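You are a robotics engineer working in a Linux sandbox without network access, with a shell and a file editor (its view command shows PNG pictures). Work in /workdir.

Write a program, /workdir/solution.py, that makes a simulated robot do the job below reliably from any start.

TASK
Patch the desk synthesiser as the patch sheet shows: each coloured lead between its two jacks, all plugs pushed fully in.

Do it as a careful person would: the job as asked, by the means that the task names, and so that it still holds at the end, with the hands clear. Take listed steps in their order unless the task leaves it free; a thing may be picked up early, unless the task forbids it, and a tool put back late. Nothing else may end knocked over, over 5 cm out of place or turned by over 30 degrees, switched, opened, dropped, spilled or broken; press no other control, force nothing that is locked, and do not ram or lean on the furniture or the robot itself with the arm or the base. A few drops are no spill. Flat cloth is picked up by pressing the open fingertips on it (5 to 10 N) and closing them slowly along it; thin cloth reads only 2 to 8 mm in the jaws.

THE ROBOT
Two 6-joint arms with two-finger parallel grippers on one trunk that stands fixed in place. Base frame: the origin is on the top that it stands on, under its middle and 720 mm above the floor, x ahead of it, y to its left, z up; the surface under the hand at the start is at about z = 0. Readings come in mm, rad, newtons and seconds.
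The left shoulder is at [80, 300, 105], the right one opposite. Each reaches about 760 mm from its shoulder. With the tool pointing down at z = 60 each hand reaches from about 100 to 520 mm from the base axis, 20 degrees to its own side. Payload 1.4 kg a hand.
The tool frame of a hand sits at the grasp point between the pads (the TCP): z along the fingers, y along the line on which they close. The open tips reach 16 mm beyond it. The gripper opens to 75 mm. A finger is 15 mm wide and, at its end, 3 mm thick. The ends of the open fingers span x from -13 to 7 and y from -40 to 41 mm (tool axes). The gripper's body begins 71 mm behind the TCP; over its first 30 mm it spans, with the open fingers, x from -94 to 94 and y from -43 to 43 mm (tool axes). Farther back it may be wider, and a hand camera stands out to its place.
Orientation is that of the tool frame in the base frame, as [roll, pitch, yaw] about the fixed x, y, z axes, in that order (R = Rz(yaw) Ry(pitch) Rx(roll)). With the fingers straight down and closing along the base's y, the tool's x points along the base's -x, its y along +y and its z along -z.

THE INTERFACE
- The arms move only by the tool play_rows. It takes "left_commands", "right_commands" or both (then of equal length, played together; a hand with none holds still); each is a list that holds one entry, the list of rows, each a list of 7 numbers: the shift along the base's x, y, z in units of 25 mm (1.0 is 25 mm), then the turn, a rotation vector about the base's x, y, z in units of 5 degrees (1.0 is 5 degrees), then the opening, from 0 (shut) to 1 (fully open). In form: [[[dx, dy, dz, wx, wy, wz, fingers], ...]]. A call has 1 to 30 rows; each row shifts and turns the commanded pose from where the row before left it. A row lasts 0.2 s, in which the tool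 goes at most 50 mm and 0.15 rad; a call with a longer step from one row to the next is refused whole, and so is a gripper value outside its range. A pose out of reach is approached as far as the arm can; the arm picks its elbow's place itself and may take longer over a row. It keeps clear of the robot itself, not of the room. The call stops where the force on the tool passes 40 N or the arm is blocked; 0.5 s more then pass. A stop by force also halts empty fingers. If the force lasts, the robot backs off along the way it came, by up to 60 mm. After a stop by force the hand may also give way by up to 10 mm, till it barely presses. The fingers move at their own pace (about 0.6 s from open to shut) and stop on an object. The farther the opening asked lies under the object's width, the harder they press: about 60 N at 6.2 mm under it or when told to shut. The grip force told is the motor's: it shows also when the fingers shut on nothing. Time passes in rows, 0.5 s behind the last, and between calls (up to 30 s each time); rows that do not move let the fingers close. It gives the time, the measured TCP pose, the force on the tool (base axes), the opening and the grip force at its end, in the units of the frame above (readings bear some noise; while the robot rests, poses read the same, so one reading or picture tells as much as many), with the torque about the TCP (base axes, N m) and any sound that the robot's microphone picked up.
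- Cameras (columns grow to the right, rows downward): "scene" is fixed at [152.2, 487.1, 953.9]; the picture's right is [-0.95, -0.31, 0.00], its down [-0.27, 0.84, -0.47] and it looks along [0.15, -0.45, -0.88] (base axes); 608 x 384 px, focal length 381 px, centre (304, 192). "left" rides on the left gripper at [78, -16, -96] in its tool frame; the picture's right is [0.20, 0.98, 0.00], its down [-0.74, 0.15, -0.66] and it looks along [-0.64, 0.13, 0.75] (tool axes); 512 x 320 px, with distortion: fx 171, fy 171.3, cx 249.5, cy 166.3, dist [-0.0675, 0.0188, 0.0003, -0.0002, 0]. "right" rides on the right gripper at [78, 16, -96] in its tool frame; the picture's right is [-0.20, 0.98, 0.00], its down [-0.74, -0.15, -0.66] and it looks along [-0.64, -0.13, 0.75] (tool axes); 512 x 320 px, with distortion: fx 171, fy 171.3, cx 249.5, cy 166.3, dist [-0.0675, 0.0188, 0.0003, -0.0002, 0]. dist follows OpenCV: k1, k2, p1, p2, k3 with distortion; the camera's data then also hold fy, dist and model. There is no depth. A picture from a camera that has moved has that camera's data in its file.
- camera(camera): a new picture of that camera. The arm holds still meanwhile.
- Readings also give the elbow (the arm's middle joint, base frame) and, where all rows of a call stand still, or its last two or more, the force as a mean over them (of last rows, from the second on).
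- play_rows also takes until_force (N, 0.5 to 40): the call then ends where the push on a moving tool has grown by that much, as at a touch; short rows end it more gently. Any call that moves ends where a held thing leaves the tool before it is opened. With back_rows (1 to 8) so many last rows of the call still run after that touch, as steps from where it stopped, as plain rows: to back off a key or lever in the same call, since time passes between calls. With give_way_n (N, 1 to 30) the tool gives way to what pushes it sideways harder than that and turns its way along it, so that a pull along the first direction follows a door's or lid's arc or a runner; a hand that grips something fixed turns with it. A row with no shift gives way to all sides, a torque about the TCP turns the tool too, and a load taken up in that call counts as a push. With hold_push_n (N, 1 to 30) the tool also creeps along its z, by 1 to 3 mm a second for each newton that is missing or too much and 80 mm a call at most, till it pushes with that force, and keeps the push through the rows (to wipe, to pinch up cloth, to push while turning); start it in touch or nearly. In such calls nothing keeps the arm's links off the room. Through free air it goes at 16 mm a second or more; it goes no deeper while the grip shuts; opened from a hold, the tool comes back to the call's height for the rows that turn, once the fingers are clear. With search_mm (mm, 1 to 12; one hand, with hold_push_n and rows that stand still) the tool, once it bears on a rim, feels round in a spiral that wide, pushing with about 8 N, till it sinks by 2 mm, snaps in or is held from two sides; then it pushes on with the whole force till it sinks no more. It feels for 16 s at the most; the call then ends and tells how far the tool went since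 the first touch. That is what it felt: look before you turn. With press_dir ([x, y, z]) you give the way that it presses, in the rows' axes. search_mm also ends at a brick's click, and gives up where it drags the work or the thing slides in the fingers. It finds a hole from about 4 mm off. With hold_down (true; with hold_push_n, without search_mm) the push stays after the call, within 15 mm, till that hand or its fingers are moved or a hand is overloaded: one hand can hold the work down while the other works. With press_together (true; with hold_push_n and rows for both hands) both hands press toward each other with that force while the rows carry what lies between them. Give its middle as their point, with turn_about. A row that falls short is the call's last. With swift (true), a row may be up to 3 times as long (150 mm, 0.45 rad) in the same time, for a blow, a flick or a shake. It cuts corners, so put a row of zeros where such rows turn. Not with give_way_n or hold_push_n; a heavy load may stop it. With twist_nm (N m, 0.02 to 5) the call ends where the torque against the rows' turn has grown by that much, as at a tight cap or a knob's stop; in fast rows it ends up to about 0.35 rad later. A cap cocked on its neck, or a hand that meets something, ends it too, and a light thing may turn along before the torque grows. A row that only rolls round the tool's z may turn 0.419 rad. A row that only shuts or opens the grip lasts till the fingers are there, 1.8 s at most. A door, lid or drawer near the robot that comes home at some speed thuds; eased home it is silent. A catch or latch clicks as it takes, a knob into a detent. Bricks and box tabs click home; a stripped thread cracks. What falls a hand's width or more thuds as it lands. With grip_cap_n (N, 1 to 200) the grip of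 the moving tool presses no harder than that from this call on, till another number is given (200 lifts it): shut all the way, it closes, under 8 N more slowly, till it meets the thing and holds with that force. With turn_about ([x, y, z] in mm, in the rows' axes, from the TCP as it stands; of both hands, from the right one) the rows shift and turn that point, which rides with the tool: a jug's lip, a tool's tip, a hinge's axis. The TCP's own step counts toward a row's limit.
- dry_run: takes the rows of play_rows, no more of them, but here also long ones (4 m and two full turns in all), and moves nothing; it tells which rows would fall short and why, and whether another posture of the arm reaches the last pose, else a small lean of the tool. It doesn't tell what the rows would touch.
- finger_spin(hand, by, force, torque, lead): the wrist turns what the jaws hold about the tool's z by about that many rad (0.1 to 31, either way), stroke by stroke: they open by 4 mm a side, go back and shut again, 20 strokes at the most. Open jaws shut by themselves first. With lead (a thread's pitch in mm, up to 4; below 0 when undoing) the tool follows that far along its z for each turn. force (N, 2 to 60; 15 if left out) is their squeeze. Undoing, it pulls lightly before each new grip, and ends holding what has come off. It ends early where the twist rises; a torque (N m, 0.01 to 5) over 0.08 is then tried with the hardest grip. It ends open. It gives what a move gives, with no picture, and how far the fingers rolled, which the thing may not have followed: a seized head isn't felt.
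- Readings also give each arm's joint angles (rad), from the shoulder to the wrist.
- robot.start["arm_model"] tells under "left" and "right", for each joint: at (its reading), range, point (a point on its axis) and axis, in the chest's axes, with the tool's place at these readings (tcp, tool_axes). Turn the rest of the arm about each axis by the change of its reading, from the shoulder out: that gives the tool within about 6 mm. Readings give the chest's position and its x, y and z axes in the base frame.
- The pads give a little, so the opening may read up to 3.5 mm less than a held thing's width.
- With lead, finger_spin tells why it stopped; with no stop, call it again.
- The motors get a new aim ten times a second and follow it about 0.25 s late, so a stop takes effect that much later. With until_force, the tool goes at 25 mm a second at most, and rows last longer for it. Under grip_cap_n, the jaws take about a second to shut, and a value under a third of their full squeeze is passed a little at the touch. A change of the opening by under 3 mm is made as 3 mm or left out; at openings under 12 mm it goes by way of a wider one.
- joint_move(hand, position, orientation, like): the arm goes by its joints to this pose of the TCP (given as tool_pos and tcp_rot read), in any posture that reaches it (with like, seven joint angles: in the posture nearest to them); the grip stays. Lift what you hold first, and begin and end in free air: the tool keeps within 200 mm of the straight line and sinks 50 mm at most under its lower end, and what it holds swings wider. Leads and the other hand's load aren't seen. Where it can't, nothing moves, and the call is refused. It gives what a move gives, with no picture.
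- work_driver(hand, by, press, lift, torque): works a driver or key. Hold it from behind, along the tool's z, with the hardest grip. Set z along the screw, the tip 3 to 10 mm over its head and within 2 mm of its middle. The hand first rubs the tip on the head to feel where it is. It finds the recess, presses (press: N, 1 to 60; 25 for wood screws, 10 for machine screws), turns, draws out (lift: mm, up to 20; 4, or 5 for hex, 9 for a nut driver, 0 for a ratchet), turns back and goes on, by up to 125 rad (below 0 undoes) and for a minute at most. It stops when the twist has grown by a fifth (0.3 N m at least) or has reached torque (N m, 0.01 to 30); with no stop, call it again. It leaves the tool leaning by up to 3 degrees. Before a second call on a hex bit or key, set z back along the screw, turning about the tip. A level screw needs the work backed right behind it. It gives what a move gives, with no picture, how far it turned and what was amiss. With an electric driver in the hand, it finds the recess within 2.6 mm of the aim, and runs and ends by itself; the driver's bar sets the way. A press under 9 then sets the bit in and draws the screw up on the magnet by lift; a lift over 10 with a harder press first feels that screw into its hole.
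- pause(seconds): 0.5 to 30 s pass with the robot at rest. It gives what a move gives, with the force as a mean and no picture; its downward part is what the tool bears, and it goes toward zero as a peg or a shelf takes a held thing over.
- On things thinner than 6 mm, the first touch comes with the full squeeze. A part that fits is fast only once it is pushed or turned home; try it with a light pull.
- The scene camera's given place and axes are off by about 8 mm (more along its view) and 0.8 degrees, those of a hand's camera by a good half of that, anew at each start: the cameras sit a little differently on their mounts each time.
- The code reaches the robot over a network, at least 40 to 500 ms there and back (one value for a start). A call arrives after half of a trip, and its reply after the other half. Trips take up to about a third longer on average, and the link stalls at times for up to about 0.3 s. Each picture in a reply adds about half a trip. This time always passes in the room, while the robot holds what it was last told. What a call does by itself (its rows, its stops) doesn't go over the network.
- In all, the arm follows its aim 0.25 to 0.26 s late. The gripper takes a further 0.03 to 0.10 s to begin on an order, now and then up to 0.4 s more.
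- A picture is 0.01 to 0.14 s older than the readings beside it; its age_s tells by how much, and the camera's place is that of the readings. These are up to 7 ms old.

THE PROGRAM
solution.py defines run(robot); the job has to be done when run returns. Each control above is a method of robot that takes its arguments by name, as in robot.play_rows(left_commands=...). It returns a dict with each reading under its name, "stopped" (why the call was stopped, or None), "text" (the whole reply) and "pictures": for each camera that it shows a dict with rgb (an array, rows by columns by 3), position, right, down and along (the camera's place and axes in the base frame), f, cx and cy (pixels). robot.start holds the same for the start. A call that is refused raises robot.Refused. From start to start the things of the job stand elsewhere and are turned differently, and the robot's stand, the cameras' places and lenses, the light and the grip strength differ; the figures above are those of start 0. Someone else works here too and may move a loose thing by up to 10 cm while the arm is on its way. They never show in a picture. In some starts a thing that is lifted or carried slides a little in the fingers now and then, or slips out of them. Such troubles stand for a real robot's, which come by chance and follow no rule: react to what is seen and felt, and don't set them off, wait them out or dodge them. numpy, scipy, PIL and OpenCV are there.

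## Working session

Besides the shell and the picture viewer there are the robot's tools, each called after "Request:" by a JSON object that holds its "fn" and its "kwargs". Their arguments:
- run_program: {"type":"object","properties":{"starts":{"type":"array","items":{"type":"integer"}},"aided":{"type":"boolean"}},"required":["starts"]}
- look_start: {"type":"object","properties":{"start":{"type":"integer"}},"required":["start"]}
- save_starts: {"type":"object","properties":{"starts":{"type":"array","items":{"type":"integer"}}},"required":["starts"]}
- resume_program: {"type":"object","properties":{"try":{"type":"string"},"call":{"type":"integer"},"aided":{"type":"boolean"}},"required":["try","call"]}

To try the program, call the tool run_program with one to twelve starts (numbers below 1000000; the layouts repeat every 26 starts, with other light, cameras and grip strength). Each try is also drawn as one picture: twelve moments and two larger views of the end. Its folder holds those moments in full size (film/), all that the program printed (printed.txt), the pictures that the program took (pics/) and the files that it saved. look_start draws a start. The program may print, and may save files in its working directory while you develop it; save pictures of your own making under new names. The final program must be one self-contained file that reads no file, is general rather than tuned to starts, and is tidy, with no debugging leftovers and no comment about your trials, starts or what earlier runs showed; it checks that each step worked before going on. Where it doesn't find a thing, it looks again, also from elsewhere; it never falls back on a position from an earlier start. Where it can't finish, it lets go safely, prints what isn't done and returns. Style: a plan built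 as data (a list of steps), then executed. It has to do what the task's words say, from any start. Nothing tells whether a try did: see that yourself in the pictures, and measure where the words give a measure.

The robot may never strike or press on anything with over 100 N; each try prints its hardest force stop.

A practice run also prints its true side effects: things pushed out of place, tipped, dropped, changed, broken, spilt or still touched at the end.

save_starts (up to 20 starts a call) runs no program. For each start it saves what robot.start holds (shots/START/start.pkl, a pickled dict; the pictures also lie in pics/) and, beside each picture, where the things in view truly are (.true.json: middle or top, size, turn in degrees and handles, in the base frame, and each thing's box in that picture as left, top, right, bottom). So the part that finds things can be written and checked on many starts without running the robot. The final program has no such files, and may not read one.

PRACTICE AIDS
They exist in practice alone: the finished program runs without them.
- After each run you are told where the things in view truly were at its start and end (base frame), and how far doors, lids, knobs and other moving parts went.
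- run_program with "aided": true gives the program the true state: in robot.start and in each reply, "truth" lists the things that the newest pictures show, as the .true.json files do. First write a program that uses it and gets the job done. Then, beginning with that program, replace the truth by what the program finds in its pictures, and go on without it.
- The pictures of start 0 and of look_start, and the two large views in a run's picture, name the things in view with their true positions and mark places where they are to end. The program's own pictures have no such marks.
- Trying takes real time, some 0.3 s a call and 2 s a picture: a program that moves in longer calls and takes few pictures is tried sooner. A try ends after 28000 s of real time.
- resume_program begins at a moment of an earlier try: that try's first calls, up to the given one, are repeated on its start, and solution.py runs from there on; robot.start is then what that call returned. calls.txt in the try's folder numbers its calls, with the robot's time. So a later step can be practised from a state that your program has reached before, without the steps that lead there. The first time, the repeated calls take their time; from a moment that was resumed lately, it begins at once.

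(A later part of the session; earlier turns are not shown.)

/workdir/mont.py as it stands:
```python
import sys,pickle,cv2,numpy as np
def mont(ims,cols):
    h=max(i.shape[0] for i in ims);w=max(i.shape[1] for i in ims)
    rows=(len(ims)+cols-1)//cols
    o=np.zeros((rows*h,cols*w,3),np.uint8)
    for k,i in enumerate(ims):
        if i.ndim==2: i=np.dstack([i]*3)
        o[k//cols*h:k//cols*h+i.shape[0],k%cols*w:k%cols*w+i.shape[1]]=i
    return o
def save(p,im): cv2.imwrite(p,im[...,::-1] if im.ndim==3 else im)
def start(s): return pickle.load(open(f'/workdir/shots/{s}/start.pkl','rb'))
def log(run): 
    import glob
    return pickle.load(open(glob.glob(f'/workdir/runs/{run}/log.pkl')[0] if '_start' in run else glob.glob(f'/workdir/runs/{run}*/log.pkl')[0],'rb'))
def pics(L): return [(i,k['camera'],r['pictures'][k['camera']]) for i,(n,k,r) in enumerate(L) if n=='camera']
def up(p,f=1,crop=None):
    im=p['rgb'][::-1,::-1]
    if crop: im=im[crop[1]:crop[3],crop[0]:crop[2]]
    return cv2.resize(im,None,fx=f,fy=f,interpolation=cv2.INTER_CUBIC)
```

```bash
cd /workdir && sed -n 330,650p src/80_job.py
```

```text
        """Carries a plug by way of those poses that the arm reaches, and to the last one in any case."""
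        arm.travel(*[goal for goal in route[:-1] if arm.reaches(goal)], route[-1], step=step)
        if not arm.holds_plug:
            raise Trouble(f"the {colour} plug slipped out of the fingers")

    def lift(self, arm, plug):
        """Lifts a plug just taken. A cord that may lie on the case is hoisted until it hangs beside it."""
        colour, tether, start = plug.colour, self.tether(plug.colour), arm.tool
        slack = -plug.place[:3, 0] if tether is None else unit((tether - start[:3, 3]) * (1, 1, 0))
        lifted = moved(start, (0, 0, 45) + 8 * slack)
        if not arm.reaches(lifted) or self.clearance(lifted, arm.opening) < 10:
            lifted = moved(start, (0, 0, HOVER))
        self.carry_by(arm, colour, [lifted], 12)
        ends = [plug] + [other for other in self.loose if other.colour == colour]
        cord = np.vstack([carry(end.place, np.outer(np.arange(60, 210, 20), (-1, 0, 0))) for end in ends])
        if tether is None and self.case_distance(cord).min() < -12:
            x, y, _ = carry(inverse(self.panel), start[:3, 3])
            y = math.copysign(max(abs(y), CASE_HALF_WIDTH + 80), y)
            dbg('hoist',x,y)
            self.carry_by(arm, colour, [at_height(lifted, CARRY_HEIGHT), self.panel @ hand_pose(min(x, 90), y, 290, 0, 60),
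                                        self.panel @ hand_pose(-40, y, 220, 0, 45),
                                        self.panel @ hand_pose(-55, y - math.copysign(30, y), CARRY_HEIGHT, 0, LEAN)], 18)

    def carry_to(self, arm, colour, goal):
        """Carries a plug to above a pose, round the case's corner where that is in the way."""
        self.rise(arm, 65)
        start = arm.tool
        here, there = carry(inverse(self.panel), [start[:3, 3], goal[:3, 3]])
        side = CASE_HALF_WIDTH + 50
        route = [at_height(goal, CARRY_HEIGHT)]
        if here[0] > -50 and abs(there[1]) < side:
            lane = carry(self.panel, (-50, np.clip(here[1], -side, side), CARRY_HEIGHT))
            route = [moved(at_height(start, CARRY_HEIGHT), 0.25 * (lane - start[:3, 3]) * (1, 1, 0)),
                     pose(goal[:3, :3], lane)] + route
        self.carry_by(arm, colour, route, 22)

    def laying_spots(self, here, plug):
        """Places for a held plug at which its cord trails behind it, with the heading that the cord favours."""
        tether = self.tether(plug.colour)
        bend = carry(plug.place, (-CORD_BEND, 0, 0))
        if tether is not None:
            bend = (here + tether) / 2 - CORD_BEND * self.panel[:3, 0]
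        elif math.dist(bend[:2], here[:2]) > CORD_BEND:
            bend = here + CORD_BEND * unit(bend - here)
        own_y = carry(inverse(self.panel), here)[1]
        spots = []
        for x, y in product(range(-190, 111, 30), range(-330, 331, 30)):
            point = carry(self.panel, (x, y, PLUG_RADIUS))
            if (self.case_distance(point) > 65 and math.dist(point[:2], bend[:2]) > 0.6 * CORD_BEND
                    and (x < -60 or y * own_y > CASE_HALF_WIDTH ** 2)
                    and (tether is None or math.dist(point, tether) < CORD_SPAN)):
                natural = heading_of(point - bend)
                for turn in (0, 25, -25, 50, -50, 80, -80):
                    cost = (abs(turn) / 25 + (wrap(natural + turn) / 55) ** 2 + math.dist(point, here) / 150
                            + sum(apart(place, pose(None, point)) < 40 for place, _ in self.tried))
                    spots.append((cost, lying(*point[:2], natural + turn), lying(*point[:2], natural)))
        return sorted(spots, key=lambda spot: spot[0])

    def lay_down(self, arm, plug, held, jack):
        """Lays a held plug on a clear spot from which a hand can take it straight to its jack."""
        takers = [Grasp(other, False, LEAN) for other in self.arms if self.jack_for(other, jack) is not None]
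        usable = []
        for cost, place, natural in self.laying_spots((arm.tool @ held)[:3, 3], plug):
            tool = place @ inverse(held)
            if len(usable) == 12 or cost > 12:
                break
            if self.clearance(tool, GRIP_OPENING) > 10 and arm.reaches(tool, at_height(tool, CARRY_HEIGHT)) and any(
                    min(self.grasp_gap(place, grasp), self.grasp_gap(natural, grasp)) > 15 for grasp in takers):
                usable.append((cost, place, tool))
        if not usable:
            raise Trouble(f"there is no spot to lay the {plug.colour} plug down")
        self.carry_to(arm, plug.colour, usable[0][2])
        sighting = arm.look()
        picture = PlugPicture(sighting.view)
        _, place, tool = min(usable, key=lambda spot: spot[0]
                             + 30 * picture.cords(sighting.camera, carry(spot[1], PLUG_ROOM)).mean())
        dbg('lay',place[:2,3],heading_of(place[:3,0]))
        arm.travel(at_height(tool, CARRY_HEIGHT), moved(tool, (0, 0, 25)), step=20)
        arm.shift(moved(tool, (0, 0, -1)))
        arm.grip(GRIP_OPENING)
        arm.travel(moved(tool, (0, 0, HOVER)), step=15)
        self.loose.insert(0, Plug(plug.colour, place, 0, 0))

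    # Inserting.

    def check_hold(self, arm, colour, held, view):
        """The plug's place in the fingers as the picture shows it, or None where it has slid too far."""
        local = inverse(arm.mount) @ held
        upward = np.cross(unit(local[:3, 3]), local[:3, 1])
        values, score = PlugPicture(view).fit(colour, lambda values: moved(local, values @ [upward, local[:3, 1]]),
                                              np.zeros(2), (1.5, 1), np.array([3, 0.7]))
        fitted = held @ pose(None, (values[0] / (upward @ local[:3, 0]), 0, 0))
        dbg('hold',values,score,arm.opening)
        note('hold',held=held,fit=fitted,mount=arm.mount,tool=arm.tool,colour=colour)
        return fitted if score > 0.6 and abs(values[0]) < 4.5 and abs(values[1]) < 1.5 else None

    def release(self, insertion):
        """Eases off, opens and lifts the fingers clear of the plug."""
        arm = insertion.arm
        insertion.ease()
        arm.grip(PANEL_OPENING)
        arm.travel(insertion.clear_of(arm.tool), at_height(insertion.goal(-STAND_OFF), CARRY_HEIGHT), step=15)

    def insert(self, arm, colour, held, jack):
        """Takes the held plug to its jack and pushes it in. Tells whether it got in."""
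        lean = min(INSERTING_LEANS, key=lambda lean: np.linalg.norm(usual_hold(lean)[:3, 0] - held[:3, 0]))
        roll = self.jack_roll(arm, jack, lean)
        if roll is None:
            return False
        insertion = Insertion(arm, held, jack, roll, self.panel)
        self.carry_to(arm, colour, insertion.goal(-STAND_OFF))
        _, insertion.panel = self.sight_panel(arm)
        above = at_height(insertion.goal(-STAND_OFF), CARRY_HEIGHT)
        arm.travel(*[above] * (apart(above, arm.tool) > 15), insertion.goal(-STAND_OFF), step=15)
        sighting, insertion.panel = self.sight_panel(arm)
        insertion.held = self.check_hold(arm, colour, held, sighting.view)
        misses = []
        while insertion.held is not None and arm.holds_plug and len(misses) < POKES:
            self.poked[jack] = self.seated[jack] = colour
            snapped = insertion.poke(likeliest_hole(misses))
            if not snapped:
                _, panel = self.sight_panel(arm)
                dbg('stuck',insertion.tip(panel))
                if insertion.tip(panel)[0] < 5:
                    insertion.meet_panel(panel)
                    misses.append((insertion.aside, insertion.tip(panel)[1:]))
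                    insertion.ease(-11)
                    del self.seated[jack]
                    continue
            if insertion.push_home(18, 21, snapped=snapped):
                self.firm.add(jack)
            self.release(insertion)
            return True
        if not arm.holds_plug:
            raise Trouble(f"the {colour} plug slipped out of the fingers")
        return False

    def vacate(self, jack):
        self.seated.pop(jack, None)
        self.firm.discard(jack)
        self.home.pop(jack, None)

    def grip_in_jack(self, arm, jack, out):
        """Grips the plug that stands so far (mm) out of a jack."""
        self.look_at_jack(arm, jack, 0)
        insertion = Insertion(arm, usual_hold(), jack, self.jack_roll(arm, jack) or 0, self.sight_panel(arm)[1])
        arm.travel(insertion.clear_of(insertion.goal(PIN_LENGTH - out)), step=15)
        _, insertion.panel = self.sight_panel(arm)
        for _ in range(2):
            arm.shift(insertion.goal(PIN_LENGTH - out))
        arm.grip(0)
        arm.note_slack()
        _, insertion.panel = self.sight_panel(arm)
        insertion.held = between_fingers(inverse(arm.tool) @ insertion.panel @ jack_place(jack, PIN_LENGTH - out))
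        dbg('gripped',arm.opening,insertion.held[:3,3],usual_hold()[:3,3])
        if not arm.holds_plug:
            if arm.opening < 9:
                self.vacate(jack)
                self.poked.pop(jack, None)
            self.release(insertion)
            raise Trouble(f"the fingers found no plug in {JACK_NAMES[jack]}")
        return insertion

    def reseat(self, jack, out):
        """Pushes home a plug that stands out of its jack. One that is past the snap needs less force."""
        insertion = self.grip_in_jack(self.arm_for(jack), jack, out)
        insertion.push_home(*(15, 18, 21, 24)[:1 if jack in self.firm and out < UNSNAPPED - 1.5 else 4])
        self.firm.add(jack)
        self.release(insertion)

    def replug(self, old, out, jack):
        """Takes a plug out of a jack and puts it into the same or another one."""
        arm, colour = self.arm_for(jack), self.seated[old]
        insertion = self.grip_in_jack(arm, old, out)
        if not insertion.pull_out():
            self.release(insertion)
            raise Trouble(f"the plug didn't come out of {JACK_NAMES[old]}")
        self.vacate(old)
        self.poked.pop(old, None)
        if not self.insert(arm, colour, insertion.held, jack):
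            self.lay_down(arm, Plug(colour, arm.tool @ insertion.held, 0, 0), insertion.held, jack)

    # Checking.

    def arm_for(self, jack):
        arms = [arm for arm in self.arms if self.jack_roll(arm, jack) is not None]
        if not arms:
            raise Trouble(f"no hand reaches {JACK_NAMES[jack]}")
        return max(arms, key=lambda arm: arm.outward * carry(self.panel, jack_point(jack))[1])

    def look_at_jack(self, arm, jack, aside):
        """Brings the hand above the jack, or so far (mm) to the arm's own side of that."""
        self.use(arm)
        self.rise(arm, CARRY_HEIGHT)
        place = jack_place(jack, -STAND_OFF, self.jack_roll(arm, jack) or 0, (arm.outward * aside, 0))
        goal = at_height(self.panel @ place @ inverse(usual_hold()), CARRY_HEIGHT)
        arm.fingers = PANEL_OPENING
        if apart(goal, arm.tool) > 10 and arm.reaches(goal):
            arm.travel(goal)

    def seating(self, picture, panel, jack):
        """How far (mm) the jack's plug stands out: infinite if it is gone, None if the picture doesn't tell."""
        colour = self.seated[jack]

        def placing(values):
            return panel @ jack_place(jack, PIN_LENGTH - values[0], 0, (values[1], 0))

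        fits = [picture.fit(colour, placing, np.array([out, 0.0]), (3, 1), np.array([10, 1])) for out in (0, 8)]
        values, score = max(fits, key=lambda fit: fit[1])
        dbg('seating',jack,values,score)
        if score > 0.78 and abs(values[1]) < 3:
            return values[0]
        body = carry(placing((0, 0)), patch_of(range(-13, 0), range(-4, 5), 0))
        own, shown = picture.view.sample(picture.maps[colour], body)
        return math.inf if shown.all() and own.mean() < 0.15 else None

    def inspect(self, arm, jacks):
        """What one picture from where the hand is tells of the jacks' plugs."""
        sighting, panel = self.sight_panel(arm)
        picture = PlugPicture(sighting.view)
        return [self.seating(picture, inverse(sighting.camera) @ panel, jack) for jack in jacks]

    def stands_out(self, jack):
        """How far (mm) a jack's plug stands out, infinite if it is gone. Looks from more sides where needed."""
        arm = self.busy if self.jack_roll(self.busy, jack) is not None else self.arm_for(jack)
        verdicts = []
        for aside in (0, 40, -30):
            self.look_at_jack(arm, jack, aside)
            verdicts += self.inspect(arm, [jack])
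            if verdicts[-1] not in (None, math.inf):
                return verdicts[-1]
        return math.inf if verdicts.count(math.inf) > 1 else 0 if jack in self.firm else UNSNAPPED

    def check_all(self):
        """Looks along the panel and forgets that a plug is home where it doesn't look so."""
        for first in range(0, len(JACK_NAMES), 3):
            jacks = [jack for jack in range(first, first + 3) if jack in self.home]
            if jacks:
                arm = self.arm_for(first + 1)
                self.look_at_jack(arm, first + 1, 0)
                for jack, out in zip(jacks, self.inspect(arm, jacks)):
                    allowed = max(HOME_WITHIN, self.home[jack] + 0.7)
                    if (out is None or out > allowed) and self.stands_out(jack) > allowed:
                        del self.home[jack]

    # Putting it together.

    def fetch(self, colour, jack):
        """Takes a plug off the desk and puts it into a jack, or else moves it to where it is easier to take."""
        plugs = self.promising(self.loose, colour) or self.search(colour, jack)
        cost, plug, grasp, target = self.choose(plugs, jack)
        clearest = max(plugs, key=lambda plug: plug.score - 0.05 * len(self.grasps_tried(plug)))
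        if cost > AWKWARD and self.drag(plug or clearest, jack, cost):
            return
        if plug is None:
            raise Trouble(f"no hand can take the {colour} plug")
        dbg('take',colour,plug.place[:2,3],heading_of(plug.place[:3,0]),grasp.arm.side,grasp[1:],cost,target)
        held = self.pick(plug, grasp)
        if held is not None:
            self.lift(grasp.arm, plug)
            if target is None or not self.insert(grasp.arm, colour, held, target):
                self.lay_down(grasp.arm, plug, held, jack)

    def connect(self, colour, jack):
        """Looks and acts in turn until a plug of the colour is seen to be home in the jack."""
        self.seated.update({other: colour for other in self.poked if self.poked[other] == colour
                            and (other == jack or other not in self.patch[colour])})
        pushes = 0
        for _ in range(8):
            spares = [other for other in self.seated if self.seated[other] == colour and other not in self.patch[colour]]
            now = next((other for other in [jack] + spares if other in self.seated), None)
            out = math.inf if now is None else self.stands_out(now)
            if now == jack and out <= HOME_WITHIN + min(pushes, 1):
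                self.home[jack] = out
                return
            if self.late:
                break
            if now is None:
                self.fetch(colour, jack)
            elif out == math.inf:
                self.vacate(now)
            elif now == jack and pushes < 2:
                pushes += 1
                self.reseat(jack, out)
            else:
                pushes = 0
                self.replug(now, out, jack)
        raise Trouble(f"the {colour} plug didn't go into {JACK_NAMES[jack]}")

    def let_go(self):
        """After a trouble: stops pressing, sets down what a hand carries, opens it and lifts it."""
        self.troubled = False
        for arm in self.arms:
            arm.relax()
            low = at_height(arm.tool, 25)
            if arm.holds_plug and arm.tool[2, 3] > 60 and self.clearance(low, GRIP_OPENING) > 5 and arm.reaches(low):
                arm.travel(low, step=15)
            if arm.fingers < PANEL_OPENING:
                arm.grip(PANEL_OPENING)
            self.rise(arm, CARRY_HEIGHT)

    def connections(self):
        """The colours and jacks in a good order: leads that lie on top or before the panel first."""
        def rank(colour):
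            plugs = [plug for plug in self.loose if plug.colour == colour]
            before = [carry(inverse(self.panel), plug.place[:3, 3]) - (-100, 0, 0) for plug in plugs]
            return (sum(max(plug.clutter - 0.08, 0) for plug in plugs) * 10 + 2 - len(plugs)
                    + min((np.linalg.norm(point) for point in before), default=0) / 500)

        order = []
        for colour in sorted(self.patch, key=rank):
            side = sum(carry(inverse(self.panel), plug.place[:3, 3])[1] for plug in self.loose if plug.colour == colour)
            order += [(colour, jack) for jack in sorted(self.patch[colour], reverse=bool(side < 0))]
        return [(colour, jack) for colour, jack in order if jack not in self.home]
```

```bash
cd /workdir && cat src/20_panel.py src/30_fingers.py src/40_plugs.py
```

```text
# ---------------------------------------------------------------- the front panel and the sheet's diagram of it
# Frame of either print: origin under the middle of the row of jacks, x into it, y to the left, z up along it.

JACK_PITCH, JACK_HEIGHT = 32.0, 30.0
CASE_HALF_WIDTH, CASE_DEPTH, CASE_HEIGHT = 212.0, 135.0, 72.0
MODULES = (("SEQUENCER", ("PITCH", "GATE")), ("OSCILLATOR", ("PITCH", "RAMP", "PULSE")),
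           ("FILTER", ("IN", "CUTOFF", "OUT")), ("ENVELOPE", ("GATE", "OUT")), ("AMPLIFIER", ("IN", "LEVEL")))
JACK_NAMES = [f"{module} {label}" for module, labels in MODULES for label in labels]
LABEL_SIZES = {"PITCH": (26, 6.3), "GATE": (26, 7), "RAMP": (26, 6.3), "PULSE": (25.7, 5.7), "IN": (10.5, 7.5),
               "CUTOFF": (26, 4.6), "OUT": (22.5, 7.6), "LEVEL": (26, 6)}
PRINT_HALF_WIDTH = 196

# Heights are counted from the row of jacks, sizes are (width, height), all in mm.
Print = namedtuple("Print", "top ink frame names_at name_sizes ring title")
PANEL = Print(58, 1, (-24.9, 25.9), -17.7, ((54.2, 6.2), (71.2, 8), (38.5, 8), (53.5, 7), (54, 7)), (8.8, 4, 130), None)
SHEET = Print(106, -1, (-12, 41.4), 31.4, ((56, 6.3), (86.4, 9.5), (50, 9.5), (56, 7), (56, 7)), (14, 8, 200),
              ("PATCH SHEET:", 91, 60, (200, 20.5)))

Fit = namedtuple("Fit", "camera support information")


def jack_point(index):
    return np.array([0.0, (5.5 - index) * JACK_PITCH, JACK_HEIGHT])


@lru_cache(None)
def draw_print(kind, cell):
    """The lettering, frames and jack rings, drawn with square cells of the given size (mm)."""
    scale = 8
    canvas = Image.new("L", (2 * PRINT_HALF_WIDTH * scale, kind.top * scale))
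    pen = ImageDraw.Draw(canvas)
    font = ImageFont.load_default(96)

    def box(y, z, size):
        column, row = (PRINT_HALF_WIDTH - y) * scale, (kind.top - JACK_HEIGHT - z) * scale
        return [round(column - size[0] * scale / 2), round(row - size[1] * scale / 2),
                round(column + size[0] * scale / 2) - 1, round(row + size[1] * scale / 2) - 1]

    def write(words, y, z, size):
        letters = Image.new("L", (900, 140))
        ImageDraw.Draw(letters).text((10, 10), words, 255, font, stroke_width=3)
        left, top, right, bottom = box(y, z, size)
        canvas.paste(letters.crop(letters.getbbox()).resize((right - left + 1, bottom - top + 1)), (left, top))

    first = 0
    for (module, labels), name_size in zip(MODULES, kind.name_sizes):
        middle = jack_point(first + (len(labels) - 1) / 2)[1]
        frame_size = len(labels) * JACK_PITCH - 1.8, kind.frame[1] - kind.frame[0]
        pen.rounded_rectangle(box(middle, sum(kind.frame) / 2, frame_size), 12, None, 255, 6)
        write(module, middle, kind.names_at, name_size)
        for index, label in enumerate(labels, first):
            y = jack_point(index)[1]
            write(label, y, 17.3, LABEL_SIZES[label])
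            pen.ellipse(box(y, 0, [kind.ring[0]] * 2), kind.ring[2])
            pen.ellipse(box(y, 0, [kind.ring[1]] * 2), 0)
        first += len(labels)
    if kind.title:
        write(*kind.title)
    size = (round(2 * PRINT_HALF_WIDTH / cell), round(kind.top / cell))
    return cv2.resize(np.asarray(canvas, np.float32) * kind.ink / 255, size, interpolation=cv2.INTER_AREA)


def print_grid(kind, cell, more_y=0, more_z=0):
    """The points that belong to the cells of draw_print, with a margin (mm)."""
    y = np.arange(PRINT_HALF_WIDTH + more_y - cell / 2, -PRINT_HALF_WIDTH - more_y, -cell)
    z = np.arange(kind.top + more_z - cell / 2, -more_z, -cell)
    return np.stack(np.broadcast_arrays(0.0, y[None, :], z[:, None]), -1)


def detail(image, sigma):
    return blur(image, sigma) - blur(image, 2 * sigma + 2)


def slide_print(kind, view, camera, reach_y, reach_z):
    """Slides the print over the picture. Gives the best match and the camera's pose moved to suit it."""
    cell = 2
    seen, shown = view.sample(view.log_grey, carry(inverse(camera), print_grid(kind, cell, reach_y, reach_z)))
    seen = detail(seen, 0.8) * shown
    seen /= np.sqrt(blur(seen * seen, 4)) + 0.04
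    scores = cv2.matchTemplate(seen, detail(draw_print(kind, cell), 0.8), cv2.TM_CCOEFF_NORMED)
    _, best, _, (column, row) = cv2.minMaxLoc(scores)
    return best, pose(None, (0, column * cell - reach_y, row * cell - reach_z)) @ camera


def fit_print(kind, view, camera):
    """Refines the camera's pose in the print's frame by laying the print over the picture.

    Parts that a hand or a lead hides match badly and get no weight. support is the share that matched.
    """
    start = camera
    prior = np.diag(np.repeat([15, 0.06], 3) ** -2.0)
    for sigma in (3.0, 2.0, 1.3, 0.9):
        cell = 2 if sigma > 2.5 else 1
        grid = print_grid(kind, cell)
        model = detail(draw_print(kind, cell), sigma / cell)
        slope_z, slope_y = (-slope / cell for slope in np.gradient(model))
        window = (3 + 1.5 * sigma) / cell
        model_power = blur(model * model, window) + 1e-4
        for _ in range(6):
            local = carry(inverse(camera), grid)
            seen, shown = view.sample(view.log_grey, local)
            seen = detail(seen, sigma / cell)
            shared, power = blur(seen * model, window), blur(seen * seen, window) + 1e-4
            match = shared / np.sqrt(model_power * power)
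            gain = shared / model_power
            trust = ramp(match, 0.35, 0.7) ** 2 * (blur(shown.astype(np.float32), 2) > 0.98)
            sight = grid - camera[:3, 3]
            pixel_area = np.linalg.norm(sight, axis=-1) * local[..., 2] ** 2 / abs(camera[0, 3]) / view.focal[0] ** 2
            weight = trust / (power * (1.05 - match ** 2)) * cell ** 2 / (30 * (sigma ** 2 + pixel_area))
            along = np.stack([-(slope_y * sight[..., 1] + slope_z * sight[..., 2]) / sight[..., 0],
                              slope_y, slope_z], -1) * gain[..., None]
            along = along @ camera[:3, :3]
            jacobian = np.concatenate([along, np.cross(local, along)], -1).reshape(-1, 6)
            weighted = jacobian * weight.reshape(-1, 1)
            information = weighted.T @ jacobian
            pull = weighted.T @ (seen - gain * model).ravel() - prior @ twist_of(inverse(start) @ camera)
            camera = camera @ nudge(np.linalg.solve(information + prior, pull))
    return Fit(camera, float((trust * model_power).sum() / model_power.sum()), information)


def search_print(kind, view, camera, place, reach, turn, tilt, least_support=0.33):
    """Finds a print within reach (mm), turn and tilt (degrees) of the place it is thought at, or gives None."""
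    slide = 2 * round(reach / 2) + 10, 2 * round(2 * tilt + reach * abs(place[0, 2]) / 2) + 10

    def attempt(depth, yaw, roll):
        moved = pose(Rotation.from_euler("xz", [roll, yaw], degrees=True).as_matrix(), (depth, 0, 0))
        return *slide_print(kind, view, moved @ inverse(place) @ camera, *slide), depth, yaw, roll

    def spread(half, step):
        return np.arange(-round(half / step), round(half / step) + 1) * step

    ranked = sorted((attempt(depth, yaw, roll) for depth in spread(reach, 12) for yaw in spread(turn, 4)
                     for roll in spread(tilt, 3)), key=lambda found: -found[0])
    for _, _, depth, yaw, roll in ranked[:4]:
        finer = (attempt(depth + more, yaw + swing, roll + rock)
                 for more in (-5, 0, 5) for swing in (-2, 0, 2) for rock in (-1.5, 0, 1.5))
        fit = fit_print(kind, view, max(finer, key=lambda found: found[0])[1])
        if fit.support > least_support:
            return fit
    return None
# ---------------------------------------------------------------- the fingers in their own camera

FULL_OPENING = 75.0


def fingertip(side, opening):
    """The corner of a finger's end that its camera sees outermost (tool frame)."""
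    return np.array([5.5, side * (opening / 2 + 1.4), 15.5])


def find_fingertip(view, mount, side, opening):
    """The pixel of a fingertip that stands dark against something bright, or None."""
    zoom, reach = 4, 22
    tip = fingertip(side, opening)
    guess, beyond = view.project(carry(inverse(mount), [tip, tip + (0, -side * 1.5, 10)]))
    outward = unit(beyond - guess)
    corner = np.round(guess).astype(int) - reach
    patch = view.rgb[corner[1]:corner[1] + 2 * reach, corner[0]:corner[0] + 2 * reach].max(-1).astype(np.float32)
    dark, bright = np.percentile(patch, (3, 70))
    if bright < 2 * dark + 30:
        return None
    patch = cv2.resize(patch, None, fx=zoom, fy=zoom, interpolation=cv2.INTER_CUBIC)
    labels, _ = ndimage.label(patch < dark + 0.55 * (bright - dark))
    finger = labels == 1 + np.argmax(np.bincount(labels.ravel())[1:])
    pixels = (np.argwhere(finger)[:, ::-1] + 0.5) / zoom - 0.5 + corner
    along = pixels @ outward
    end = pixels[along > along.max() - 2.5].mean(0)
    end += outward * (along.max() - end @ outward)
    return end if np.abs(end - guess).max() < reach - 3 else None
# ---------------------------------------------------------------- plugs in a picture
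# Plug frame: origin in the middle of the plug, x toward the pin's tip.

HUES = {"red": (-30, 9), "orange": (9, 29), "yellow": (29, 80), "green": (88, 168), "blue": (180, 262)}
PLUG_RADIUS, PLUG_SHOULDER, PLUG_TIP = 6.0, 11.5, 25.5
CORD_RADIUS, CORD_STEP = 2.0, 10.0
PLUG_PROFILE = ((-60, 2), (-25.5, 2), (-25, 2.5), (-13.5, 4), (-13, PLUG_RADIUS), (PLUG_SHOULDER, PLUG_RADIUS))
ALONG, ACROSS = np.meshgrid(np.arange(-42.0, 33), np.arange(-11.0, 12))

DISC = cv2.getStructuringElement(cv2.MORPH_ELLIPSE, (7, 7))

Plug = namedtuple("Plug", "colour place score clutter")


def hue_and_strength(rgb, white):
    """Hue (degrees), chroma and saturation, with the given colour taken as neutral."""
    balanced = (rgb * (white.mean() / white)).astype(np.float32)
    hue = (cv2.cvtColor(balanced, cv2.COLOR_RGB2HSV)[..., 0] + 60) % 360 - 60
    chroma = np.ptp(balanced, axis=-1)
    return hue, chroma, chroma / (balanced.max(-1) + 8)


def colour_maps(view):
    """For each lead's colour, how surely (0 to 1) each pixel has it. The desk near the camera counts as neutral."""
    rgb = blur(view.rgb.astype(np.float32), 0.6)
    near = rgb[:len(rgb) * 2 // 5].reshape(-1, 3) + 1
    plain = near[(np.ptp(near, axis=1) < 0.4 * near.max(1)) & (near.max(1) < 190)]
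    white = np.median(plain[plain.sum(1) >= np.median(plain.sum(1))], 0) if len(plain) > 500 else np.ones(3)
    hue, chroma, strength = hue_and_strength(rgb, white)
    maps = {}
    for colour, (low, high) in HUES.items():
        faint, full = (0.33, 0.62) if high < 90 else (0.14, 0.4)
        inside = ramp(np.minimum(hue - low, high - hue), -2.5, 2.5)
        share = chroma / (cv2.dilate(chroma * inside, DISC) + 1)
        maps[colour] = inside * np.minimum(ramp(strength, faint, full), ramp(share, 0.2, 0.62))
    return maps


@lru_cache(None)
def plug_outline(slant, pixel):
    """The plug's silhouette on the plane through its axis, and each cell's weight.

    slant is the cotangent of the angle between the axis and the line of sight, pixel a pixel's size (mm).
    """
    stations = np.arange(-60, PLUG_SHOULDER + 0.1, 0.5)
    radii = np.interp(stations, *np.transpose(PLUG_PROFILE))
    stretch = math.hypot(1, slant)
    along = (ALONG[..., None] - stations) / (radii * slant + 0.3)
    across = ACROSS[..., None] / (radii + 0.3)
    reach = np.hypot(along, across) + 1e-6
    slope = np.hypot(along * stretch / (radii * slant + 0.3), across / (radii + 0.3)) / reach + 1e-6
    gap = ((reach - 1) / slope).min(-1)
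    weight = (gap < 3 + pixel) * np.clip((ALONG + 36 + 3 * slant) / 14, 0, 1)
    return 1 / (1 + np.exp(np.clip(gap / (0.35 * pixel), -30, 30))), weight


def plug_match(view, image, hidden, place):
    """How well (up to 1) a colour's map shows a plug's outline at a place in the camera's frame.

    The second figure also asks that the body is thicker than a cord and that the lead ends there.
    """
    centre, axis = place[:3, 3], place[:3, 0]
    sight = unit(centre)
    side = np.cross(axis, sight)
    sine = max(np.linalg.norm(side), 0.3)
    pixel = np.linalg.norm(centre) * sight[2] ** 1.3 / view.focal[0] if sight[2] > 0.2 else 3
    model, weight = plug_outline(round(20 * math.sqrt(1 - sine ** 2) / sine) / 20, max(round(4 * pixel), 2) / 4)
    points = centre + ALONG[..., None] * axis + ACROSS[..., None] * unit(side)
    seen, shown = view.sample(image, points)
    seen = seen * shown
    covered = view.sample(hidden, points)[0]
    weight = weight * (1 - 0.7 * covered)
    weight = (weight / weight.sum()).ravel()
    model_part, seen_part = model.ravel() - weight @ model.ravel(), seen.ravel() - weight @ seen.ravel()
    match = weight @ (model_part * seen_part) / math.sqrt(weight @ model_part ** 2 * (weight @ seen_part ** 2 + 0.01))
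    body = (seen + covered * model)[2:-2, (ALONG[0] > -11) & (ALONG[0] < 9)].sum(0).mean()
    beyond = seen[3:-3, ALONG[0] > PLUG_SHOULDER].sum(0).min()
    return match, match - 0.3 * beyond / max(body, 5) - 0.04 * max(10 - body, 0)


def lying(x, y, heading):
    """The place of a plug that lies on the desk."""
    angle = math.radians(heading)
    return pose([[math.cos(angle), -math.sin(angle), 0], [math.sin(angle), math.cos(angle), 0], [0, 0, 1]],
                (x, y, PLUG_RADIUS))


def patch_of(along, across, up):
    """A level grid of points."""
    return np.stack(np.broadcast_arrays(np.asarray(along, float)[:, None], across, up), -1)


def climb(score, start, steps):
    """The values near the start that give the highest score."""
    start, steps = np.array(start, float), np.array(steps, float)
    best = minimize(lambda scaled: -score(start + scaled * steps), np.zeros(len(start)), method="Nelder-Mead",
                    options={"initial_simplex": np.vstack([np.zeros(len(start)), np.eye(len(start))]) - 0.25,
                             "xatol": 0.08, "fatol": 1e-3, "maxfev": 120})
    return start + best.x * steps


class PlugPicture:
    """A picture, sorted by the leads' colours."""

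    def __init__(self, view):
        self.view, self.maps = view, colour_maps(view)
        self.coloured = np.minimum(sum(self.maps.values()), 1)
        self.others = {colour: np.maximum(self.coloured - image, 0) for colour, image in self.maps.items()}

    def match(self, colour, place):
        return plug_match(self.view, self.maps[colour], self.others[colour], place)

    def fit(self, colour, placing, start, steps, doubt=np.inf):
        """The values of placing(values), a place in the camera's frame, that suit the picture, and their score."""
        def score(values):
            return self.match(colour, placing(values))[0] - 0.003 * np.sum(((values - start) / doubt) ** 2)

        values = climb(score, start, steps)
        return values, self.match(colour, placing(values))[1]

    def fit_lying(self, colour, camera, guess):
        """The plug that lies near a guess (x, y, heading), with how much cord is on and beside it."""
        to_camera = inverse(camera)
        values, score = self.fit(colour, lambda values: to_camera @ lying(*values), np.array(guess), (3, 3, 8))
        local = to_camera @ lying(*values)
        beside, above = patch_of(range(-18, 8), np.r_[-19:-10, 11:20], 0), patch_of(range(-16, 20), range(-5, 6), 5)
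        clutter = (self.view.sample(self.coloured, carry(local, beside))[0].mean()
                   + 2 * self.view.sample(self.others[colour], carry(local, above))[0].mean())
        return Plug(colour, lying(*values), score, float(clutter))

    def stretch_behind(self, colour, camera, place, aside):
        """The stretch of cord one step behind a place and up to so far (mm) aside, told like a plug lying there."""
        options = list(product(range(-aside, aside + 1), range(-24, 25, 4)))
        places = [place @ pose(about_z(turn), (0, shift, 0)) @ pose(None, (-CORD_STEP, 0, 0)) for shift, turn in options]
        level = CORD_RADIUS + 1 - PLUG_RADIUS
        line = patch_of(range(-14, 11, 2), 0, level)[:, 0]
        cover, shown = self.view.sample(self.maps[colour], carry(inverse(camera), [carry(each, line) for each in places]))
        cover = (cover * shown).mean(1)
        best = np.argmax(cover - np.abs(options) @ (0.01, 0.004))
        beside = carry(places[best], patch_of(range(-12, 13), np.r_[-18:-6, 7:19], level))
        return Plug(colour, places[best], float(cover[best]), float(self.cords(camera, beside).mean()))

    def cord_of(self, plug, camera):
        """The stretches of a lying plug's cord, from the plug on, as far as the picture shows them."""
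        stretches = [self.stretch_behind(plug.colour, camera, plug.place @ pose(None, (-2 * CORD_STEP, 0, 0)), 8)]
        while len(stretches) < 20 and max(stretch.score for stretch in stretches[-4:]) > 0.3:
            stretches.append(self.stretch_behind(plug.colour, camera, stretches[-1].place, 1))
        return [stretch for stretch in stretches[1:] if stretch.score > 0.5]

    def cords(self, camera, points):
        """How much each point of a grid on the desk is covered by leads. Unseen points count as a little covered."""
        covered, shown = self.view.sample(self.coloured, carry(inverse(camera), points))
        return np.where(shown, covered, 0.05)

    def find(self, camera, colours, middle, reach):
        """The plugs of the given colours that lie on the desk within reach (mm) of a place, best first."""
        cell, to_camera = 2.0, inverse(camera)
        steps = np.arange(-reach - 20, reach + 20, cell)
        desk = patch_of(middle[0] + steps, middle[1] + steps, PLUG_RADIUS)
        near = np.linalg.norm(desk - camera[:3, 3], axis=-1) < min(430, 3.2 * camera[2, 3])
        near &= np.linalg.norm(desk[..., :2] - middle[:2], axis=-1) < reach
        plugs = []
        for colour in colours:
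            top, shown = self.view.sample(self.maps[colour], carry(to_camera, desk))
            thick = (blur(top * shown, 4.5 / cell) - 1.1 * blur(top * shown, 14 / cell)) * near
            peaks = np.argwhere((thick == ndimage.maximum_filter(thick, 7)) & (thick > 0.2))
            for peak in sorted(peaks, key=lambda peak: -thick[tuple(peak)])[:12]:
                guesses = [(*carry(lying(*desk[tuple(peak)][:2], heading), (ahead, 0, 0))[:2], heading)
                           for heading in range(-180, 180, 15) for ahead in (-4, 4)]
                scores = [self.match(colour, to_camera @ lying(*guess))[0] for guess in guesses]
                if max(scores) > 0.5:
                    ranked = [guesses[index] for index in np.argsort(scores)[::-1]]
                    turned = next(guess for guess in ranked if abs(wrap(guess[2] - ranked[0][2])) > 90)
                    plugs += [self.fit_lying(colour, camera, guess) for guess in (ranked[0], turned)]
        kept = []
        for plug in sorted(plugs, key=lambda plug: -plug.score):
            if plug.score > 0.65 and all(apart(plug.place, other.place) > (11 if plug.colour == other.colour else 7)
                                         for other in kept):
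                kept.append(plug)
        return kept
```

```bash
cd /workdir && ls runs/020_start10 runs/020_start10/film | head -40; grep -n -E "STEP|take|drag|lay|sees|touch|down|hoist" runs/020_start10/dbg.txt | sed -n 1,140p | cut -c1-220
```

```text
runs/020_start10:
calls.txt
dbg.txt
film
film.png
log.pkl
pics
printed.txt
solution.py

runs/020_start10/film:
00_0s.png
01_64s.png
02_120s.png
03_174s.png
04_273s.png
05_428s.png
06_659s.png
07_859s.png
08_1060s.png
09_1244s.png
10_1534s.png
11_1808s.png
1:[0] STEP park the left arm
2:[2] STEP park the right arm
3:[4] STEP measure the left fingers
4:[9] STEP measure the left arm
10:[19] STEP measure the right fingers
11:[26] STEP measure the right arm
17:[36] STEP read the sheet
20:[36] STEP look over the desk
21:[38] right sees y0.95/0.26(507,-223,31) g0.95/0.22(370,-225,-29) y0.93/0.09(487,-189,28) g0.82/0.54(338,-253,-29) o0.71/0.01(467,-364,149) o0.71/0.01(397,-407,0)
22:[40] right sees o0.95/0.07(459,-366,1) g0.95/0.11(370,-225,-29) o0.95/0.04(461,-407,1) y0.94/0.00(487,-187,30) y0.94/0.00(507,-222,30) g0.85/0.57(351,-260,-29) g0.75/0.43(338,-252,-29)
23:[44] left sees r0.95/0.01(537,466,22) r0.93/0.00(520,502,19) b0.90/0.20(336,408,-18) b0.78/0.01(324,371,-21)
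24:[46] left sees r0.96/0.00(526,502,21) r0.96/0.01(539,464,20)
25:[50] right sees g0.93/0.29(369,-226,-31) g0.86/0.63(341,-255,-31) y0.77/0.24(385,-250,32)
26:[52] right sees y0.92/0.27(491,-190,28) g0.84/0.44(338,-253,-30) y0.82/0.19(479,-196,-150) y0.68/0.36(362,-262,31)
27:[56] left sees b0.96/0.01(322,368,-18) b0.93/0.14(335,405,-20)
28:[56] STEP red lead into SEQUENCER PITCH
29:[56] take red [539.71 464.41] 20.68 left (False, 28, 0, 0) -0.34 0
30:[58] left sees r0.95/0.01(522,504,21) r0.95/0.01(536,467,21)
31:[60] touch -1.64 [ 1.5 -0.1  5.3]
32:[60] down [ 0.33  0.15 -1.61] -1.64
42:[77] STEP red lead into OSCILLATOR PITCH
43:[79] left sees r0.96/0.01(543,510,30)
44:[79] take red [543.67 510.93] 30.7 left (False, 28, 0, 0) -0.44 2
45:[81] left sees r0.95/0.00(544,507,29)
46:[83] touch -1.47 [-0.9  0.8  1.4]
47:[83] down [ 1.48  0.05 -1.49] -1.47
57:[100] STEP orange lead into AMPLIFIER LEVEL
58:[100] take orange [ 459.58 -366.29] 1.88 right (False, 28, 0, 0) 0.34 11
59:[105] right sees o0.97/0.04(462,-404,3) o0.96/0.04(460,-364,3)
60:[107] touch 0.01 [-0.2 -0.9  7.8]
61:[107] down [ 0.02 -1.45  0.06] 0.01
73:[125] STEP orange lead into ENVELOPE OUT
74:[127] right sees o0.80/0.09(298,-287,136)
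75:[129] right sees o0.95/0.04(300,-288,-47)
76:[129] take orange [ 300.36 -288.28] -47.65 right (False, 28, 0, 0) 0.1 9
77:[131] right sees o0.96/0.08(301,-287,-47)
78:[133] touch -0.61 [-1.8  0.5  8.3]
79:[133] down [ 0.03  1.11 -0.6 ] -0.61
89:[149] STEP blue lead into OSCILLATOR RAMP
90:[149] take blue [322.52 368.22] -18.78 left (False, 28, 0, 0) -0.26 3
91:[154] left sees b0.85/0.39(321,370,-19) b0.81/0.70(325,388,-32)
92:[156] touch -1.28 [-0.4  1.   5.5]
93:[159] touch -0.97 [0.  0.  4.3]
94:[159] down [ 2.   -0.73 -0.9 ] -0.97
96:[160] STEP blue lead into OSCILLATOR RAMP
97:[164] left sees
98:[166] left sees
99:[168] left sees
100:[170] left sees
101:[172] left sees
102:[174] left sees
103:[176] left sees
104:[180] right sees
105:[182] right sees
106:[184] right sees
107:[186] right sees
108:[188] right sees
109:[190] right sees
111:[190] STEP blue lead into OSCILLATOR RAMP
112:[194] left sees
113:[196] left sees
114:[198] left sees
115:[200] left sees
116:[202] left sees
117:[204] left sees
118:[206] left sees
119:[210] right sees
120:[212] right sees
121:[214] right sees
122:[216] right sees
123:[218] right sees
124:[220] right sees
126:[220] STEP blue lead into FILTER IN
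127:[224] left sees
128:[226] left sees
129:[228] left sees
130:[230] left sees b0.66/0.48(319,363,-20)
131:[232] left sees
132:[234] left sees
133:[236] left sees
134:[240] right sees
135:[242] right sees
136:[244] right sees
137:[246] right sees
138:[248] right sees
139:[250] right sees
140:[254] drag blue [236.01 396.72] -20.94 left (False, 2, 0, 0) [-112.08   42.88    0.  ] [207.89 407.25] -21.07
141:[259] touch -3.49 [-0.4 -2.7 11.1]
142:[259] down [-0.12  0.96 -3.46] -2.0
144:[266] left sees b0.94/0.03(245,416,-32) b0.93/0.00(214,406,-19)
145:[266] take blue [245.79 416.06] -32.86 left (False, 28, 0, 0) -0.13 5
146:[268] left sees b0.92/0.00(212,408,-19) b0.91/0.04(243,417,-32)
147:[270] touch -1.61 [-1.3 -1.   8.5]
148:[270] down [-0.18  0.1  -1.61] -1.61
160:[288] STEP yellow lead into ENVELOPE GATE
161:[288] take yellow [ 491.32 -190.38] 28.43 right (False, 28, 0, 0) 3.08 8
162:[293] right sees y0.97/0.01(488,-185,30) y0.97/0.00(508,-219,30)
163:[295] touch -0.34 [0.3 0.1 4.9]
164:[295] down [-0.5   0.4  -0.28] -0.34
182:[319] STEP yellow lead into SEQUENCER GATE
183:[321] right sees y0.95/0.00(417,-218,-32) y0.70/1.17(343,-175,150)
184:[321] take yellow [ 417.81 -218.03] -32.05 right (False, 28, 0, 0) 3.58 4
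185:[323] right sees y0.96/0.00(419,-217,-32)
186:[325] touch -0.17 [-1.   1.   5.7]
187:[325] down [ 0.99  0.2  -0.18] -0.17
221:[381] STEP green lead into AMPLIFIER IN
222:[381] take green [ 369.19 -226.36] -31.37 right (False, 28, 0, 0) 2.71 10
223:[386] right sees
224:[386] take green [ 338.25 -253.13] -30.8 right (False, 28, 0, 0) 4.13 10
225:[389] right sees
226:[392] right sees g0.73/0.28(339,-169,-15)
227:[394] right sees
228:[396] right sees
229:[398] right sees
230:[400] right sees g0.75/0.42(353,-159,-19)
231:[404] left sees
232:[406] left sees
233:[410] right sees
234:[414] left sees
235:[416] left sees
236:[418] left sees
237:[420] left sees g0.68/0.59(664,228,79)
238:[422] left sees
239:[422] take green [ 339.17 -169.46] -15.34 right (False, 28, 0, 0) 4.61 10
240:[426] right sees
241:[429] right sees g0.73/0.30(339,-168,-15)
242:[431] right sees
243:[433] right sees
244:[435] right sees g0.73/0.41(351,-159,-19)
245:[437] right sees
246:[441] left sees
247:[443] left sees
248:[447] right sees
249:[451] left sees
250:[453] left sees
251:[455] left sees
252:[457] left sees g0.69/0.61(662,229,80)
253:[459] left sees
254:[459] take green [ 351.71 -159.62] -19.8 right (False, 28, 12, 0) 5.78 10
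255:[463] right sees
```

```bash
cd /workdir && cat exp/multi.py; cat lib.py; cat exp/devlog.py; cat mk.sh
```

```text
import sys; sys.path.insert(0,'/workdir')
from lib import *
# multi.py zoom crop run:i,i run:i
f=float(sys.argv[1]); crop={'all':None,'mid':(136,60,376,260),'tip':(196,90,316,210),'wide':(76,60,436,320)}[sys.argv[2]]
ims=[]
for a in sys.argv[3:]:
    run,idx=a.split(':'); L=log(run)
    for i in map(int,idx.split(',')):
        while L[i][0]!='camera': i-=1
        n,k,r=L[i]
        im=np.ascontiguousarray(up(r['pictures'][k['camera']],f,crop)); im=(255*(im/255.)**0.7).astype(np.uint8)
        cv2.putText(im,'%s:%d'%(run.split('start')[-1],i),(4,14),0,0.5,(255,255,0),1); ims.append(im)
save('tmp/a.png',mont(ims,max(1,min(len(ims),1540//ims[0].shape[1]))))
import glob, time
for f in sorted(glob.glob('/workdir/src/*.py')): exec(compile(open(f).read(),f,'exec'))
from mont import *
import pickle as _pickle, time as _time, traceback as _tb
class _Log:
    def __init__(s,robot):
        s._r=robot; s.start=robot.start; s.Refused=robot.Refused; s.log=[('start',{},robot.start)]
    def __getattr__(s,name):
        def f(**k):
            r=getattr(s._r,name)(**k); s.log.append((name,k,r)); return r
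        return f
_LOG=None
_OUT=[]
def dbg(*a): _OUT.append(' '.join(str(y) for y in ['[%d]'%(len(_LOG.log)-1)]+[np.round(x,2) if isinstance(x,(np.ndarray,float,np.floating)) else x for x in a]))
_print=print
def print(*a):
    dbg('PRINT',*a); _print(*a)
def note(kind,**k): _LOG.log[-1][2].setdefault('notes',[]).append((kind,k))
_run=run
def run(robot):
    global _LOG
    np.set_printoptions(linewidth=200,suppress=True)
    _LOG=_Log(robot); t=_time.time()
    try: _run(_LOG)
    except Exception: _tb.print_exc(file=__import__('sys').stdout)
    finally:
        open('dbg.txt','w').write('\n'.join(_OUT)+'\n'); _pickle.dump(_LOG.log,open('log.pkl','wb')); print('calls',len(_LOG.log),'real %.0f s'%(_time.time()-t),'cpu %.0f'%_time.process_time())
#!/bin/bash
# dev build: mk.sh [experiment]
cd /workdir; python3 - "$@" <<'P'
import glob,sys
parts=[open(f).read().strip('\n') for f in sorted(glob.glob('src/*.py'))+sys.argv[1:]+['exp/devlog.py']]
open('solution.py','w').write('\n\n\n'.join(parts)+'\n')
P
python3 -m py_compile solution.py
```

View /workdir/runs/020_start10/film.png

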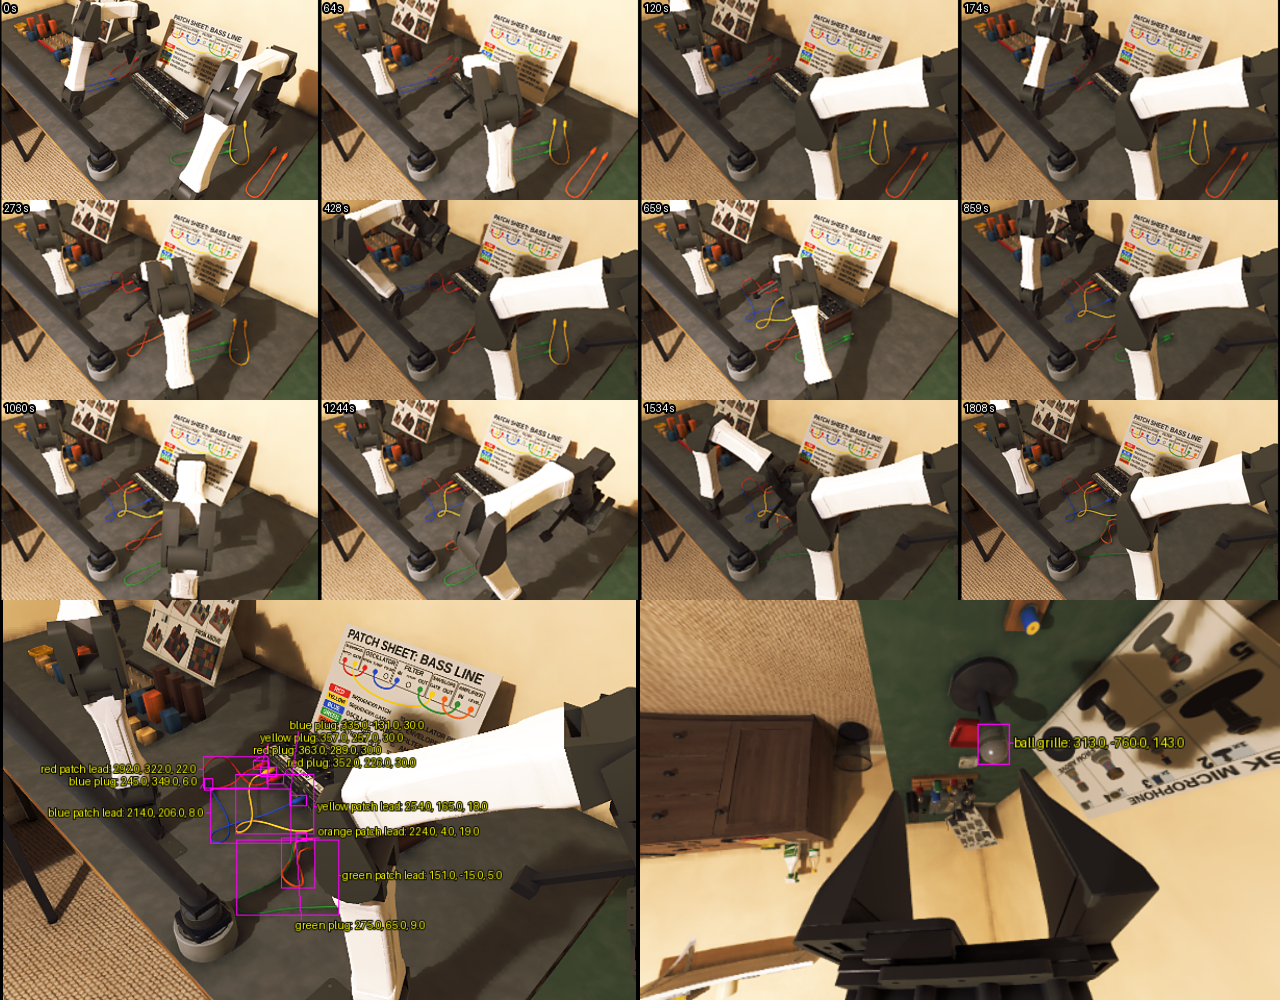

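```bash
cd /workdir && python3 exp/multi.py 1.5 all 020_start10:44,56,154,164,230,266; cat runs/020_start10/printed.txt | head -60
```

```text
blue lead into OSCILLATOR RAMP: the fingers closed to 22.1 mm, not on the blue plug
blue lead into OSCILLATOR RAMP: no blue plug was found
blue lead into OSCILLATOR RAMP: no blue plug was found
green lead into AMPLIFIER IN: the fingers closed to 22.1 mm, not on the green plug
green lead into AMPLIFIER IN: the fingers closed to 21.6 mm, not on the green plug
green lead into AMPLIFIER IN: the green plug didn't go into AMPLIFIER IN
green lead into FILTER OUT: the left arm fell short of [288.  74. 105.]
green lead into FILTER OUT: something is in the left fingers' way
green lead into FILTER OUT: the fingers closed to 1.7 mm, not on the green plug
green lead into AMPLIFIER IN: the left arm fell short of [199. 101.  24.]
green lead into AMPLIFIER IN: the green cord doesn't lie as thought
green lead into AMPLIFIER IN: the left arm fell short of [187. 102.  25.]
green lead into FILTER OUT: the green plug didn't go into FILTER OUT
green lead into FILTER OUT: the green plug didn't go into FILTER OUT
green lead into FILTER OUT: the green plug didn't go into FILTER OUT
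Not done: blue lead into OSCILLATOR RAMP; green lead into AMPLIFIER IN; green lead into FILTER OUT
calls 967 real 2529 s cpu 148
```

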